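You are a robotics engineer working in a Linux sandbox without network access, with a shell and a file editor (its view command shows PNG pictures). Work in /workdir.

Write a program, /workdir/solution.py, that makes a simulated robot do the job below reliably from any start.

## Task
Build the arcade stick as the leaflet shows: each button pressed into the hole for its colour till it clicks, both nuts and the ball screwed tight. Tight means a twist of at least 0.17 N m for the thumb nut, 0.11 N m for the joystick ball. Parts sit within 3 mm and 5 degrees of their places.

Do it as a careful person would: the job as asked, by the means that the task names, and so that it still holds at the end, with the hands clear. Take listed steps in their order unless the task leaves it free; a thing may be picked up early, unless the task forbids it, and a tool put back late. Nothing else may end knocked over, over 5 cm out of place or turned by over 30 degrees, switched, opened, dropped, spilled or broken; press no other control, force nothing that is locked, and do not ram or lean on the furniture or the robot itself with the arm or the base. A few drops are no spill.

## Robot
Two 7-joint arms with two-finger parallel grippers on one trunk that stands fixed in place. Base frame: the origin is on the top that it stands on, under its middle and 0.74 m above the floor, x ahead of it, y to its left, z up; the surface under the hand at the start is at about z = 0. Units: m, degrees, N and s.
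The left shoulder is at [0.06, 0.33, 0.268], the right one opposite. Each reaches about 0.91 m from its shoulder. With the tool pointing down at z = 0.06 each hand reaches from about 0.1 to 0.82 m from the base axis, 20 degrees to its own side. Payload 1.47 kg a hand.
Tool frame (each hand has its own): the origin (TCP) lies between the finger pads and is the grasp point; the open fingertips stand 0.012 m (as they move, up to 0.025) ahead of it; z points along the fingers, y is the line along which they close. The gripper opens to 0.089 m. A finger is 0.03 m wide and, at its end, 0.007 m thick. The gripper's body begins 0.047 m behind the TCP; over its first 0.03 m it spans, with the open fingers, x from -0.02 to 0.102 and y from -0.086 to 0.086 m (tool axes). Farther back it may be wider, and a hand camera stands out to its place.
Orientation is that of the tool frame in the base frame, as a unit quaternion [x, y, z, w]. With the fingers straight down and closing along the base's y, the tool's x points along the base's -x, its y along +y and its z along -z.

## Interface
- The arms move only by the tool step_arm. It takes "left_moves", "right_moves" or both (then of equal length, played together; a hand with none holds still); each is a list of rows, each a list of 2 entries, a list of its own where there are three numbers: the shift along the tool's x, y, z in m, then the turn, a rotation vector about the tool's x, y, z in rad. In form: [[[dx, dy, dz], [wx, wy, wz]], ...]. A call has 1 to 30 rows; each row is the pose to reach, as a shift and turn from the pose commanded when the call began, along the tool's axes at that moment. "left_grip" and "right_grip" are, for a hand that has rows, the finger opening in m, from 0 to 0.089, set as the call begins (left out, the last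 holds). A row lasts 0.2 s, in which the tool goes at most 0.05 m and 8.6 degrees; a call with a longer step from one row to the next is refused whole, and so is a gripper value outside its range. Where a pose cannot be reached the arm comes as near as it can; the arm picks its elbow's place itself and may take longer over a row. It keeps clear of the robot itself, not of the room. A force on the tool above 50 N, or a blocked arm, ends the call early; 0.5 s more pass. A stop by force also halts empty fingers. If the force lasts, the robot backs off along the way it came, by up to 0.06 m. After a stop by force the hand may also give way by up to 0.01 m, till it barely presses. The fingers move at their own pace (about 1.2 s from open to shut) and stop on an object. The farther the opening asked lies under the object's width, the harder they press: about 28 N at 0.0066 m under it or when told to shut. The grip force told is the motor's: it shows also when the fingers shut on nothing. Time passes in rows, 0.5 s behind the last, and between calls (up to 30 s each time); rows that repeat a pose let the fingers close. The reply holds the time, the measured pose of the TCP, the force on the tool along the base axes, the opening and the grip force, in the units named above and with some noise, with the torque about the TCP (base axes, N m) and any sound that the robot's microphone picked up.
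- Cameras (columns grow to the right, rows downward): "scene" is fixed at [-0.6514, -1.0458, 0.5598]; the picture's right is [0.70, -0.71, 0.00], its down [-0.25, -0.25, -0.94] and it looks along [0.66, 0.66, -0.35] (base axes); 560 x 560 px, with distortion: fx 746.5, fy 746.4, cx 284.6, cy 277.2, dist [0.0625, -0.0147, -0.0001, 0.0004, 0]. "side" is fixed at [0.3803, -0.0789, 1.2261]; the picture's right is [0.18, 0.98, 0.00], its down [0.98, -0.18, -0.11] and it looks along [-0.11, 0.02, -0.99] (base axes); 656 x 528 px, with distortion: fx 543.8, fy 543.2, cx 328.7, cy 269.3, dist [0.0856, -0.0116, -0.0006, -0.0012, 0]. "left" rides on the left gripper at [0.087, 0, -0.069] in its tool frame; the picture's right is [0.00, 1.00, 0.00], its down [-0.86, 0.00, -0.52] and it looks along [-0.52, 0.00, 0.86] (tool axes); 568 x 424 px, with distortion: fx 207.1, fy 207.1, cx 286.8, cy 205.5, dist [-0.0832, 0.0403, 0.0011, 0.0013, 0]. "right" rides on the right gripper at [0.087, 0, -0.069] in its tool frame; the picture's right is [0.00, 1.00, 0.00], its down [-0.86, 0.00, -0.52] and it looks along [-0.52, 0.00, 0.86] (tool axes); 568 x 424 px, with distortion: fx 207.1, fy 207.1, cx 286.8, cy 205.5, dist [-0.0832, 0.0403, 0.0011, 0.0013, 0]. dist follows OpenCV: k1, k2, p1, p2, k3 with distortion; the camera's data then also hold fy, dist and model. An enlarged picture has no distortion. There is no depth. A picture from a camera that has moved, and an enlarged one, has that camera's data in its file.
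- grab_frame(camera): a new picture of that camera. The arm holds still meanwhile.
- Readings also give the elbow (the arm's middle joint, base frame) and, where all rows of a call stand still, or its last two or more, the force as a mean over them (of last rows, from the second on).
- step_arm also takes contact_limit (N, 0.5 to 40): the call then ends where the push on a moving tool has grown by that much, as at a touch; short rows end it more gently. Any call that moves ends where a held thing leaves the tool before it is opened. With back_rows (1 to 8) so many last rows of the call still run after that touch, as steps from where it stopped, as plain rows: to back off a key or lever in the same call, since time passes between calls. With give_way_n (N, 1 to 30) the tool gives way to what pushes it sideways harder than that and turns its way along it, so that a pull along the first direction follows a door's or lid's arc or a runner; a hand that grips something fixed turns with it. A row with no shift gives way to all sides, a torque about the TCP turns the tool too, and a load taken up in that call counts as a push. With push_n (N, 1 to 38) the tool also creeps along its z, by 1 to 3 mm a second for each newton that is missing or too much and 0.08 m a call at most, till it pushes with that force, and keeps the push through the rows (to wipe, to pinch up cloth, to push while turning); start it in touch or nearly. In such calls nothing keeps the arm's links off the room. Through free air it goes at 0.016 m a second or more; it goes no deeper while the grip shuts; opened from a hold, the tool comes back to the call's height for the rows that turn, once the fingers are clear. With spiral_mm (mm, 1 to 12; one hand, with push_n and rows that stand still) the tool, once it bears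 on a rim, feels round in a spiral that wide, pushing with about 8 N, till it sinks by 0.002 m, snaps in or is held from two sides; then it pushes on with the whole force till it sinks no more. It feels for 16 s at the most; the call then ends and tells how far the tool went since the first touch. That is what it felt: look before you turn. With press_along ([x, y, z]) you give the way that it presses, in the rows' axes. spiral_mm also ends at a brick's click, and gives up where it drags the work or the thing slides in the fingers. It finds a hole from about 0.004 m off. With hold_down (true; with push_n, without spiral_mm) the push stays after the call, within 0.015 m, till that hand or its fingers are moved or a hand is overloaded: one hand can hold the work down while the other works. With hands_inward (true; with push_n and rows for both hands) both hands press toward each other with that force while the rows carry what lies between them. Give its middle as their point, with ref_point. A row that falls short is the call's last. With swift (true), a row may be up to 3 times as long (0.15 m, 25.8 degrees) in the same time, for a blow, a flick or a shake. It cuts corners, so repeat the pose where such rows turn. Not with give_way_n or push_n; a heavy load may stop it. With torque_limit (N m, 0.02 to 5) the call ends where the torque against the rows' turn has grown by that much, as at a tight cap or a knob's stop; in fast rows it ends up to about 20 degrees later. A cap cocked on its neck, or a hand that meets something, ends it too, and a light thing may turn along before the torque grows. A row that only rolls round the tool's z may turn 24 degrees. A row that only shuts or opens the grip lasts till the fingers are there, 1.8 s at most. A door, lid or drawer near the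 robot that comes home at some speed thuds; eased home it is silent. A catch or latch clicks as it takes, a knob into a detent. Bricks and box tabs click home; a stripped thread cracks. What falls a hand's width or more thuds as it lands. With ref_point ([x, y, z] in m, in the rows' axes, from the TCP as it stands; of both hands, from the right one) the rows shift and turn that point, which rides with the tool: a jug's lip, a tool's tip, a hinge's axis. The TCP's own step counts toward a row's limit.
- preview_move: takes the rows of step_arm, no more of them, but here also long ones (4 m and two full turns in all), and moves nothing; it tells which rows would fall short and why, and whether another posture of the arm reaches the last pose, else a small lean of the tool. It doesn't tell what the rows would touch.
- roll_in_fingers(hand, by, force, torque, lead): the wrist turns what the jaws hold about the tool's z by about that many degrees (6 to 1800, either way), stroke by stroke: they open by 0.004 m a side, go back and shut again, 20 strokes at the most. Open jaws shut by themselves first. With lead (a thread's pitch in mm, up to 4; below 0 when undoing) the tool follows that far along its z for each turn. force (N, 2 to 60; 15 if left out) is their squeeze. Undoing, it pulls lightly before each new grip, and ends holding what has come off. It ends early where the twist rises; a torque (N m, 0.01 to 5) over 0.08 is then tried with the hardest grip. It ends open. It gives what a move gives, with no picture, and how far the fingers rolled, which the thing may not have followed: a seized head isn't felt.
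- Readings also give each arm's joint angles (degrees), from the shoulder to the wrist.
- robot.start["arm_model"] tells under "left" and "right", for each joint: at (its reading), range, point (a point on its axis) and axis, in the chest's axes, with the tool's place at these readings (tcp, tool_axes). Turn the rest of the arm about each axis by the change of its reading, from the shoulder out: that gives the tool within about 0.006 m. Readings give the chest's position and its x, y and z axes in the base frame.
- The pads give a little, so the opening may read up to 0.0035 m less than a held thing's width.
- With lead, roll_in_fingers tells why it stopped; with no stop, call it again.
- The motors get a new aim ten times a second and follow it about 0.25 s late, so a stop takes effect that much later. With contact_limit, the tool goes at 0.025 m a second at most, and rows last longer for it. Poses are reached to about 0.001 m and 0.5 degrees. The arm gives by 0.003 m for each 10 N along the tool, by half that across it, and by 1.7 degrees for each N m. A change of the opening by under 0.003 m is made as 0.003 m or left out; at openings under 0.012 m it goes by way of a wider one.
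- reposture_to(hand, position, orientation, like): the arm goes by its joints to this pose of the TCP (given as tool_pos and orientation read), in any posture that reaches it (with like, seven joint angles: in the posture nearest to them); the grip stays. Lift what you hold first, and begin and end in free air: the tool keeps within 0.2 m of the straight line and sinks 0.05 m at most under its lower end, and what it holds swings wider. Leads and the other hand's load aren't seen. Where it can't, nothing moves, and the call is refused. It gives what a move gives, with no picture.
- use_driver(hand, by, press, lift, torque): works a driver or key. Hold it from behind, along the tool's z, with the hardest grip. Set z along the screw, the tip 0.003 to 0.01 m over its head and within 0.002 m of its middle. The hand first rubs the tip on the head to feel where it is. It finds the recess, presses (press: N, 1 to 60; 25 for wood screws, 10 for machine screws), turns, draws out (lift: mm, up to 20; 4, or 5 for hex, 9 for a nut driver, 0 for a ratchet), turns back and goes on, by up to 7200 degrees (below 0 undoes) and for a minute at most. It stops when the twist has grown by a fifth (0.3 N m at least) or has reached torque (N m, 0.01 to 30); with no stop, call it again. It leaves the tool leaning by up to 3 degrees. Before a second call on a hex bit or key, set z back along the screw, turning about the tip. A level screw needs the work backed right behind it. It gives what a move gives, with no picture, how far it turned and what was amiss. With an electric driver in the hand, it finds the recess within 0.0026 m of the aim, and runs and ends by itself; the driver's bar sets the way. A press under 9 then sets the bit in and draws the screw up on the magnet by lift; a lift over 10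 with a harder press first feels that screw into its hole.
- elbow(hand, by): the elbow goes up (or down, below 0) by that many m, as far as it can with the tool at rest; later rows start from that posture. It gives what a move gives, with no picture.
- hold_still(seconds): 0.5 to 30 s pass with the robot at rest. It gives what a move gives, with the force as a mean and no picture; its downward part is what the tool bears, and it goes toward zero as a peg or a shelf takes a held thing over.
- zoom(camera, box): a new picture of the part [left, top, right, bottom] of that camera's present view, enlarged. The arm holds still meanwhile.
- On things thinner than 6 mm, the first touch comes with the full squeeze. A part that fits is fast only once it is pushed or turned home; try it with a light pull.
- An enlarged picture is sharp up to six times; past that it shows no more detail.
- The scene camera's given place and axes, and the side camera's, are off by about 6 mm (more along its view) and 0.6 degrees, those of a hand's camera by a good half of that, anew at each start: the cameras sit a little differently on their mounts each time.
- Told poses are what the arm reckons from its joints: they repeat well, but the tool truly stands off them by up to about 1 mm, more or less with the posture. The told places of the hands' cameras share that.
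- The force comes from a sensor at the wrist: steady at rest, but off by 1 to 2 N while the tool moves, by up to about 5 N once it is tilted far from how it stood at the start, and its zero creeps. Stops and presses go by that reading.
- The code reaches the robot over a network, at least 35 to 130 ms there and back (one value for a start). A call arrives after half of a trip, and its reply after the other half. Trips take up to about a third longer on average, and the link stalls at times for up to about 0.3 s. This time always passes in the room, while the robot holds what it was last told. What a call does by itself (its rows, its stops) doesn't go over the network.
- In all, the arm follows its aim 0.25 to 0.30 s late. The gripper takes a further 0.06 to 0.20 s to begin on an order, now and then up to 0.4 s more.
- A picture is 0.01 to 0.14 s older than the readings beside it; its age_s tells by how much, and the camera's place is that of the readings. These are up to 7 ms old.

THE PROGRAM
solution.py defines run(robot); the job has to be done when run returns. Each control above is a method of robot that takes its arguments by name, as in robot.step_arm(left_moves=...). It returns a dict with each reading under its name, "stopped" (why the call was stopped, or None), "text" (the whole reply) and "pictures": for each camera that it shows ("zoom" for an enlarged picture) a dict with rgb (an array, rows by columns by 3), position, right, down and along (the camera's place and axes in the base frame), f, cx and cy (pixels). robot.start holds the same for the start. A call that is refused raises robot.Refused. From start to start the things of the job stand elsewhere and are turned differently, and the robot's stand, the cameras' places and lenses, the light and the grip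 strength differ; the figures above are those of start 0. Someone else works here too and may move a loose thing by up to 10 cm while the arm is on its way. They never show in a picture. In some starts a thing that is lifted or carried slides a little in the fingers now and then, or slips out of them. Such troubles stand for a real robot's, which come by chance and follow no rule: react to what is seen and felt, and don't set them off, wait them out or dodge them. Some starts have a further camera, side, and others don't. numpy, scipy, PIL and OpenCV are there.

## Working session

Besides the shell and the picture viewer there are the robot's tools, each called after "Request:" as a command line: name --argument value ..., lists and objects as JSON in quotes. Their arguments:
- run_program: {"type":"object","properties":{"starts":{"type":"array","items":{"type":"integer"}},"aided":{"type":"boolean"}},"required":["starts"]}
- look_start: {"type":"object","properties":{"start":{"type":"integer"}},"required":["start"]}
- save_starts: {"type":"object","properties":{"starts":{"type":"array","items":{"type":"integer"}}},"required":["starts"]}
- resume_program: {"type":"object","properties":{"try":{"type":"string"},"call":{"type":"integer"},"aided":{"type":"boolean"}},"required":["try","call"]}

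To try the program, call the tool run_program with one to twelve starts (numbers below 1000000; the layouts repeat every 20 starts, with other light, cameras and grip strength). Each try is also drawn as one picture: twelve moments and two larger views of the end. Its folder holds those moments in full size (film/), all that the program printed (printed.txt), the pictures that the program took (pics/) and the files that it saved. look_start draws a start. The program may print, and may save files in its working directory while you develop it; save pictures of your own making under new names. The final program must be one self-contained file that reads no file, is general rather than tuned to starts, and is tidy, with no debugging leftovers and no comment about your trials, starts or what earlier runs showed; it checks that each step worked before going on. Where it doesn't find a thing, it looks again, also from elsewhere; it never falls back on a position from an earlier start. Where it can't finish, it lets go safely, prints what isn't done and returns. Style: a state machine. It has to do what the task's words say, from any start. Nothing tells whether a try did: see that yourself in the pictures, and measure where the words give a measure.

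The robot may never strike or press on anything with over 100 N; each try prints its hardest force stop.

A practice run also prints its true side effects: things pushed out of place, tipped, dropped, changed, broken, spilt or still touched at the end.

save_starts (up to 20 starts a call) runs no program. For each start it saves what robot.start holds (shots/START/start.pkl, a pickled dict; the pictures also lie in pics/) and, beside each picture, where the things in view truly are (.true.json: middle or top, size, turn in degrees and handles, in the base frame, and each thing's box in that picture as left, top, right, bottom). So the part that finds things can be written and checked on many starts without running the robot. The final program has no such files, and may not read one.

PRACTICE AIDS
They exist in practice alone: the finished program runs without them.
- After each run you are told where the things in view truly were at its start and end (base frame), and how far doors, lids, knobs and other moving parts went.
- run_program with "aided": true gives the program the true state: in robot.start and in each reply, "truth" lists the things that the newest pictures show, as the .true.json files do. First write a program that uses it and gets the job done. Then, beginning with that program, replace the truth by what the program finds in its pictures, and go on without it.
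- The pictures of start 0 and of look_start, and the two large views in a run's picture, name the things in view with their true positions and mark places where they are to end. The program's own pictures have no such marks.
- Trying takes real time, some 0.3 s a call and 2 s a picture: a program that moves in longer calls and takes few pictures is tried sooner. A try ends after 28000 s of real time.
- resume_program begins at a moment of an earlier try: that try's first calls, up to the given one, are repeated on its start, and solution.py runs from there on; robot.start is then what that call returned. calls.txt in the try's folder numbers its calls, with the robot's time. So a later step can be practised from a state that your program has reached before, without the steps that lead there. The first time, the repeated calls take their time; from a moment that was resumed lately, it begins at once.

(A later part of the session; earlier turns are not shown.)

```bash
cd /workdir && cut -c1-330 runs/021_start25/log.txt | head -62; echo; grep -h -E "roll|twist" runs/019_start25/log.txt | cut -c1-420; ls runs/021_start25 | head -20; head -5 runs/021_start25/calls.txt
```

```text
#446 682s step r {'right_grip': 0.044} p 243.2,-14.6,111.5 q 36,-10,24,148,7,41,94 F 0.5,0.4,-1.2 T -0.07,0.08,-0.01 w 44.1/0 
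#447 682s zoom right
>> ball [244.76 -16.    80.86] yaw 140.23 tilt 0.57 0.875
#448 683s step r  p 244.6,-16.1,113.7 q 36,-10,24,148,6,42,94 F 0.0,-0.4,-1.1 T 0.02,-0.01,-0.01 w 44.1/0 
#449 749s roll r {'by': 1800, 'torque': 0.17, 'lead': 1} p 244.7,-15.7,111.6 q 18,-12,43,148,13,42,149 F 0.1,0.1,-0.6 T -0.04,0.00,0.00 w 50.5/0 fingers rolled: 960.0 strokes: 6
#450 749s zoom right
>> ball [244.44 -15.5   77.95] yaw 80.67 tilt 0.23 0.7708333333333334
#451 785s roll r {'by': 1800, 'torque': 0.17, 'lead': 1} p 245.2,-15.7,111.7 q 23,-11,36,148,10,42,17 F 0.5,-0.1,-0.9 T -0.01,0.07,0.00 w 49.9/0 fingers rolled: 273.0 strokes: 4 stopped: the twist at the wrist rose to the torque asked for
#452 785s zoom right
>> ball [245.32 -16.72  77.97] yaw -145.45 tilt 0.34 0.9791666666666666
#453 786s step r {'right_grip': 0.05} p 245.2,-15.7,111.7 q 23,-11,36,148,10,42,17 F 0.4,0.0,-1.0 T -0.01,0.05,0.00 w 49.9/0 
#454 787s step r  p 245.0,-15.9,151.6 q 24,-17,34,145,13,50,15 F 0.5,-0.3,-1.2 T 0.03,0.07,0.00 w 49.9/0 
#455 789s step r {'right_grip': 0.045} p 245.0,-15.9,151.5 q 24,-17,34,145,13,50,15 F 0.2,-0.2,-1.1 T 0.01,0.02,0.00 w 45.2/0 
#456 790s step r  p 244.3,-16.1,199.9 q 25,-22,32,140,14,60,14 F 0.3,-0.1,-1.1 T 0.00,0.04,-0.01 w 45.2/0 
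#457 792s repo r  p 375.4,-194.6,200.0 q 22,-23,1,144,0,59,-0 F 0.5,0.1,-1.4 T -0.04,0.08,0.01 w 45.2/0 
#458 794s step r  p 374.9,-194.8,140.2 q 22,-17,1,150,0,47,-0 F 0.2,-0.1,-0.4 T 0.00,0.03,-0.01 w 45.2/0 
#459 794s grab_frame right
#460 794s zoom right
>> button [ 376.39 -196.65    0.32] yaw -156.81 tilt 0.00 0.93 65
#461 796s step r  p 376.7,-196.3,85.7 q 22,-9,1,153,0,36,-0 F 0.2,0.2,-1.1 T -0.04,0.01,0.01 w 45.2/0 
#462 796s zoom right
>> button [ 376.23 -196.76   -0.14] yaw -156.81 tilt 0.00 0.86 64
#463 798s step r {'contact_limit': 8} p 375.9,-196.8,50.4 q 22,-3,1,155,-0,28,-0 F 0.3,-0.1,-0.9 T 0.00,0.05,0.00 w 45.2/0 
#464 800s step r {'right_grip': 0.0} p 375.9,-196.8,50.3 q 22,-3,1,155,-0,28,-0 F 0.2,0.0,-0.7 T -0.02,0.03,-0.01 w 24.4/28 
#465 801s step r  p 375.9,-197.1,90.1 q 22,-10,1,153,0,37,-1 F 0.3,0.6,-1.1 T -0.10,0.04,-0.01 w 24.4/28 
#466 801s zoom right
>> held [-0.09  0.33 -1.58] [ 0.09  1.69 -0.  ] 0.81 44
#467 803s step r  p 376.4,-197.0,200.5 q 21,-23,1,144,1,59,-1 F 0.2,0.5,-0.7 T -0.09,0.03,-0.01 w 24.4/28 
#468 804s repo r  p 265.2,-199.6,199.9 q 33,-47,-0,160,-0,68,33 F 0.4,0.0,-0.9 T -0.02,0.06,-0.01 w 24.4/28 
#469 806s step r  p 265.1,-200.2,134.1 q 32,-42,0,168,0,54,32 F -0.1,-0.1,-1.1 T -0.01,0.00,-0.01 w 24.4/28 
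#470 806s grab_frame right
>> panel [ 251.93 -101.05   50.05] yaw -90.42 tilt 0.00 0.67 193
#471 807s step r  p 265.3,-200.2,104.1 q 32,-37,0,171,0,46,32 F 0.3,-0.1,-0.9 T 0.01,0.05,0.00 w 24.4/28 
#472 807s grab_frame right
#473 807s zoom right
>> held [-0.45  0.38 -1.22] [ 0.1   1.58 -0.  ] 0.72 39
>> panel [ 252.33 -101.29   50.2 ] yaw -90.45 tilt 0.00 0.61 183
#474 807s zoom right
>> held [-0.34  0.45 -0.94] [0. 0. 0.] 0.79 41
#475 808s step r  p 265.2,-200.1,102.9 q 32,-36,0,171,0,45,32 F 0.2,0.0,-0.4 T 0.00,0.03,0.00 w 24.4/28 
#476 810s step r {'contact_limit': 6} p 265.8,-199.6,80.2 q 32,-31,1,173,0,39,32 F 0.2,0.3,0.2 T -0.08,0.05,-0.02 w 24.4/28 stopped in row 2 (right hand): TOUCH
>> foot [ -0.59  -0.34 -20.86]
#477 810s zoom right
#478 812s step r  p 265.9,-199.6,80.2 q 32,-31,1,172,0,39,32 F -1.0,-0.7,2.5 T -0.04,0.02,-0.02 w 24.4/28 
#479 812s step r  p 265.9,-199.6,80.2 q 32,-31,1,172,0,39,32 F -2.0,-1.3,4.8 T -0.14,0.08,0.02 w 24.4/28 
#480 814s step r  p 266.0,-199.6,80.2 q 32,-31,0,172,0,39,32 F -3.4,-2.0,8.3 T -0.04,0.13,0.05 w 24.4/28 
#481 814s step r  p 266.1,-199.7,80.2 q 32,-31,0,172,0,39,32 F -4.9,-2.8,11.8 T -0.37,0.11,0.02 w 24.4/28 
#482 816s step r  p 266.1,-199.7,80.2 q 32,-31,0,172,0,39,32 F -10.9,-7.1,25.7 T -0.14,0.21,-0.02 w 24.4/28 
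#483 816s step r  p 266.2,-199.4,79.2 q 32,-31,1,172,0,38,32 F -12.6,-11.8,39.1 T -0.35,0.36,-0.01 w 24.4/28 
>> foot [ -0.89  -0.24 -21.86]
#484 816s zoom right
#485 818s step r {'contact_limit': 3} p 266.3,-199.4,79.2 q 32,-31,1,172,0,38,32 F -8.7,-8.7,27.6 T -0.20,0.29,0.12 w 24.4/28 
>> foot [ -0.99  -0.24 -21.86]
#486 820s step r {'right_grip': 0.03} p 266.2,-199.4,79.1 q 32,-31,1,172,0,39,32 F 0.3,-0.2,-0.8 T 0.01,0.05,0.00 w 29.9/0 
#487 821s step r  p 264.4,-199.9,108.9 q 32,-38,1,171,1,47,32 F 0.6,-0.1,-1.1 T -0.01,0.08,0.00 w 29.9/0 
#488 821s zoom right
#489 823s step r {'right_grip': 0.045} p 264.5,-199.9,108.8 q 32,-38,1,171,1,47,32 F 0.4,0.2,-0.9 T -0.06,0.05,0.00 w 45.2/0 
#490 824s step r  p 264.5,-199.8,200.4 q 31,-48,1,160,1,68,32 F 0.4,0.1,-0.7 T -0.02,0.05,0.00 w 45.2/0 
#491 827s repo r  p 468.0,-296.1,199.4 q 5,-10,-0,132,0,57,0 F 0.4,0.3,-1.1 T -0.06,0.06,-0.01 w 45.2/0 
#492 829s step r  p 469.0,-296.2,139.9 q 5,-4,-0,137,0,47,0 F 0.6,0.2,-0.9 T -0.05,0.08,0.00 w 45.2/0 
#493 829s grab_frame right
#494 829s zoom right

#276 405s roll l {'by': 1800, 'torque': 0.25, 'lead': 1} p 310.6,22.5,79.6 q 26,1,25,143,-1,36,-150 F 0.2,-0.2,-0.2 T 0.04,0.05,-0.01 w 35.1/0 fingers rolled: 1050.0 strokes: 7
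#278 472s roll l {'by': 1800, 'torque': 0.25, 'lead': 1} p 311.0,23.4,75.1 q 25,2,26,143,-2,35,-57 F 0.2,-0.6,-0.3 T 0.10,0.04,-0.01 w 35.1/0 fingers rolled: 862.0 strokes: 7 stopped: the twist at the wrist rose to the torque asked for
calls.txt
film
film.png
log.txt
p0447.png
p0450.png
p0452.png
p0459.png
p0460.png
p0462.png
p0466.png
p0470.png
p0472.png
p0473.png
p0474.png
p0477.png
p0484.png
p0488.png
p0493.png
p0494.png
1 1.0 s step_arm
2 3.0 s step_arm
3 6.5 s reposture_to
4 10.3 s reposture_to
5 10.4 s grab_frame
```

```bash
cd /workdir && cut -c1-260 runs/019_start25/log.txt | head -90
```

```text
#273 337s step l {'left_grip': 0.034} p 311.1,22.3,80.9 q 36,1,15,142,-2,37,-139 F 0.2,-0.2,-0.1 T 0.04,0.03,0.00 w 33.9/0 
#274 337s zoom left
>> nut [311.4   22.06  55.53] yaw -11.02 tilt 0.92 1.0
#275 342s step l  p 311.9,21.7,82.7 q 37,1,14,143,-0,36,1 F 0.2,-0.3,-0.3 T 0.05,0.03,-0.01 w 33.9/0 
#276 405s roll l {'by': 1800, 'torque': 0.25, 'lead': 1} p 310.6,22.5,79.6 q 26,1,25,143,-1,36,-150 F 0.2,-0.2,-0.2 T 0.04,0.05,-0.01 w 35.1/0 fingers rolled: 1050.0 strokes: 7
>> foot [0.92 0.26 2.68]
#277 405s zoom left
>> nut [311.27  22.26  52.79] yaw -22.01 tilt 0.23 1.0
#278 472s roll l {'by': 1800, 'torque': 0.25, 'lead': 1} p 311.0,23.4,75.1 q 25,2,26,143,-2,35,-57 F 0.2,-0.6,-0.3 T 0.10,0.04,-0.01 w 35.1/0 fingers rolled: 862.0 strokes: 7 stopped: the twist at the wrist rose to the torque asked for
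>> foot [ 1.44 -0.77 -1.82]
#279 472s zoom left
>> nut [311.36  22.99  49.47] yaw 70.62 tilt 0.57 1.0
#280 474s step l {'left_grip': 0.04} p 311.0,23.4,75.1 q 25,2,26,143,-2,35,-57 F 0.2,-0.5,-0.2 T 0.09,0.03,0.00 w 40.0/0 
#281 475s step l  p 311.2,23.2,114.9 q 25,-4,26,141,2,42,-60 F 0.2,-0.3,-0.4 T 0.06,0.03,-0.01 w 40.0/0 
#282 475s zoom left
#283 476s step l  p 311.3,23.4,170.2 q 25,-10,25,137,5,53,-63 F 0.1,-0.6,-0.3 T 0.09,0.03,-0.01 w 40.0/0 
#284 478s repo l  p 438.3,297.8,329.9 q 5,-19,-0,119,0,80,-0 F 0.2,-0.5,-0.3 T 0.08,0.03,-0.01 w 40.0/0 
#285 480s step r {'right_grip': 0.045} p 220.1,-674.5,330.0 q -66,-19,1,119,0,80,-0 F 0.1,0.1,-0.5 T -0.04,0.02,0.00 w 45.2/0 
#286 482s repo r  p 444.7,-130.9,170.0 q 22,-3,5,130,0,53,-0 F 0.4,0.1,-0.4 T -0.02,0.06,0.01 w 45.2/0 
#287 484s step r  p 444.8,-131.3,140.3 q 22,-0,5,133,0,48,-0 F 0.8,0.1,-0.1 T -0.02,0.12,-0.01 w 45.2/0 
#288 484s grab_frame right
#289 484s zoom right
>> button [ 445.32 -133.02   -1.98] yaw -152.67 tilt 0.00 0.92 35
#290 485s step r  p 445.1,-133.3,83.2 q 22,6,5,136,-1,38,0 F 0.1,-0.2,-0.6 T 0.02,0.03,0.01 w 45.2/0 
#291 485s zoom right
>> button [ 444.96 -133.08   -1.7 ] yaw -152.67 tilt 0.00 0.76 34
#292 487s step r {'contact_limit': 8} p 445.1,-132.8,49.0 q 27,11,0,137,0,32,-0 F 0.4,-0.2,-0.1 T 0.02,0.07,0.01 w 45.2/0 
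#293 489s step r {'right_grip': 0.0} p 445.2,-132.7,49.4 q 27,11,0,137,-0,32,-0 F 1.2,0.2,1.6 T 0.04,0.05,0.01 w 24.4/28 
#294 490s step r  p 445.0,-133.5,89.1 q 27,6,0,136,0,39,-0 F 0.1,0.0,-0.7 T 0.00,0.01,0.00 w 24.4/28 
#295 490s zoom right
>> held [ 1.42  0.28 -0.79] [-0.12 -5.92 -0.01] 0.79 23
#296 492s step r  p 444.9,-132.9,170.6 q 26,-3,1,130,0,53,-0 F 0.2,-0.1,-0.7 T 0.01,0.02,-0.01 w 24.4/28 
#297 493s repo r  p 265.2,-160.5,169.8 q 41,-43,2,164,-4,55,44 F 0.1,-0.1,-0.7 T 0.00,0.01,0.00 w 24.4/28 
#298 495s step r  p 265.6,-161.5,135.3 q 40,-39,2,168,-4,47,45 F 0.2,-0.2,-0.6 T 0.03,0.02,0.00 w 24.4/28 
#299 495s grab_frame right
>> panel [ 249.69 -100.32   50.18] yaw -90.02 tilt 0.00 0.81 221
#300 496s step r  p 265.1,-161.3,105.4 q 40,-34,3,171,-4,39,45 F 0.3,-0.3,-0.3 T 0.04,0.05,-0.01 w 24.4/28 
#301 496s grab_frame right
#302 496s zoom right
>> held [0.8  0.06 0.76] [-0.08 -1.91 -0.  ] 0.93 25
>> panel [ 249.38 -100.72   50.46] yaw -89.98 tilt 0.00 0.81 238
#303 497s step r  p 264.8,-161.3,102.6 q 39,-35,4,172,-5,37,46 F 0.3,-0.3,-0.5 T 0.03,0.03,0.00 w 24.4/28 
#304 498s step r {'contact_limit': 4} p 264.0,-161.5,92.6 q 39,-33,4,173,-5,35,47 F 0.4,0.2,-0.7 T -0.05,0.03,-0.01 w 24.4/28 stopped in row 1 (right hand): TOUCH
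>> foot [ 0.85  0.13 -8.27]
#305 498s zoom right
#306 500s step r {'push_n': 10} p 266.0,-161.3,80.7 q 38,-30,5,173,-6,31,48 F -2.8,0.2,0.9 T -0.03,0.15,0.00 w 24.4/28 
>> foot [ -1.35   0.03 -20.15]
#307 501s step r {'push_n': 18} p 266.6,-160.6,79.9 q 38,-29,4,173,-6,31,47 F -7.4,-6.2,18.6 T -0.18,0.50,0.00 w 24.4/28 
>> foot [ -1.65  -0.57 -20.98]
#308 502s step r {'push_n': 26} p 266.8,-160.5,79.7 q 38,-29,4,173,-6,31,47 F -10.1,-8.9,25.8 T -0.28,0.58,-0.06 w 24.4/28 
>> foot [ -1.65  -0.67 -21.19]
#309 503s step r {'push_n': 36} p 267.0,-160.5,79.4 q 38,-28,4,173,-6,31,47 F -12.7,-13.4,34.9 T -0.28,0.71,-0.08 w 24.4/28 
>> foot [ -1.75  -0.77 -21.5 ]
#310 503s zoom right
#311 506s step r {'right_grip': 0.03} p 266.9,-160.7,79.9 q 38,-29,4,173,-5,31,47 F 0.2,0.1,-0.6 T -0.03,0.02,0.01 w 29.9/0 
#312 507s step r  p 267.2,-160.9,107.6 q 39,-36,4,171,-5,38,46 F -0.2,-0.7,-0.7 T 0.08,-0.06,0.02 w 29.9/0 
>> FAILED Trouble('the right hand was stopped short: out of reach')
#313 509s step r {'right_grip': 0.045} p 267.3,-160.9,107.6 q 39,-36,4,171,-5,38,46 F 0.1,-0.3,-1.0 T 0.03,-0.01,0.01 w 45.2/0 
#314 510s step r  p 267.4,-161.5,170.1 q 39,-45,4,165,-4,54,44 F 0.4,-0.3,-0.8 T 0.04,0.03,0.00 w 45.2/0 
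#315 512s repo r  p 400.2,-71.2,169.8 q 37,-4,0,132,0,52,-0 F 0.3,-0.4,-0.9 T 0.03,0.04,-0.01 w 45.2/0 
#316 513s step r  p 399.7,-71.0,140.5 q 37,-1,1,134,-0,47,0 F 0.6,-0.3,-0.3 T 0.04,0.07,-0.01 w 45.2/0 
#317 513s grab_frame right
#318 513s zoom right
>> button [400.21 -72.7   -2.03] yaw -142.71 tilt 0.00 0.87 33
#319 514s step r  p 400.2,-72.8,83.3 q 36,5,1,137,-0,37,0 F 0.7,-0.5,-0.5 T 0.07,0.12,-0.01 w 45.2/0 
#320 514s zoom right
>> button [400.25 -72.91  -2.32] yaw -142.71 tilt 0.00 0.77 37
#321 517s step r {'contact_limit': 8} p 399.9,-72.6,48.1 q 36,10,1,138,-0,31,0 F 0.0,-0.2,-0.8 T 0.03,0.00,0.00 w 45.2/0 
#322 519s step r {'right_grip': 0.0} p 400.7,-72.3,49.8 q 36,10,1,138,-0,31,0 F 0.2,-0.5,2.9 T 0.10,0.02,0.01 w 18.3/28 
#323 520s step r  p 400.1,-73.1,88.5 q 36,5,1,137,-0,38,0 F 0.1,-0.2,-0.8 T 0.01,0.01,0.00 w 18.3/28 
#324 520s zoom right
>> held [ 2.15  0.48 -1.33] [-0.23 -5.13 -0.01] 0.9 26
#325 521s step r  p 400.5,-73.1,170.3 q 35,-4,2,132,0,52,-0 F 0.3,0.2,-1.0 T -0.02,0.04,0.00 w 18.3/28 
#326 523s repo r  p 299.1,-65.0,170.3 q 48,-20,2,148,-4,49,53 F -0.1,-0.5,-0.9 T 0.05,-0.03,0.01 w 18.3/28 
#327 524s step r  p 298.5,-64.4,136.0 q 48,-16,2,151,-5,42,53 F 0.3,-0.4,-0.6 T 0.05,0.03,0.00 w 18.3/28 
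#328 524s grab_frame right
>> panel [ 250.24 -101.     50.43] yaw -89.91 tilt 0.00 0.65 172
#329 526s step r  p 299.5,-64.9,106.0 q 47,-12,3,152,-6,36,54 F 0.0,-0.1,-1.0 T 0.02,-0.02,0.00 w 18.3/28 
#330 526s grab_frame right
#331 526s zoom right
>> held [-0.31 -0.28  1.07] [-0.02 -1.66 -0.  ] 0.96 26
>> panel [ 250.2  -100.91   50.36] yaw -89.97 tilt 0.00 0.76 164
#332 527s step r  p 297.3,-65.7,103.2 q 46,-12,4,154,-8,34,57 F 0.3,0.1,-0.7 T -0.04,0.04,0.00 w 18.3/28 
#333 528s step r {'contact_limit': 4} p 297.4,-65.3,94.3 q 46,-11,4,155,-9,32,57 F 0.4,-0.2,-0.7 T 0.01,0.04,0.00 w 18.3/28 stopped in row 1 (right hand): TOUCH
>> foot [ 0.5  -0.28 -6.9 ]
#334 528s zoom right
#335 530s step r {'push_n': 10} p 298.7,-65.6,81.3 q 46,-8,4,155,-9,29,58 F -2.2,0.3,-0.2 T -0.01,0.09,0.00 w 18.3/28 
>> foot [ -0.7    0.02 -19.91]
#336 531s step r {'push_n': 18} p 299.1,-65.6,79.7 q 46,-8,4,155,-9,29,57 F -10.7,-7.1,19.5 T -0.10,0.38,-0.03 w 18.3/28 heard: snap
>> foot [ -0.9    0.02 -21.52]
```

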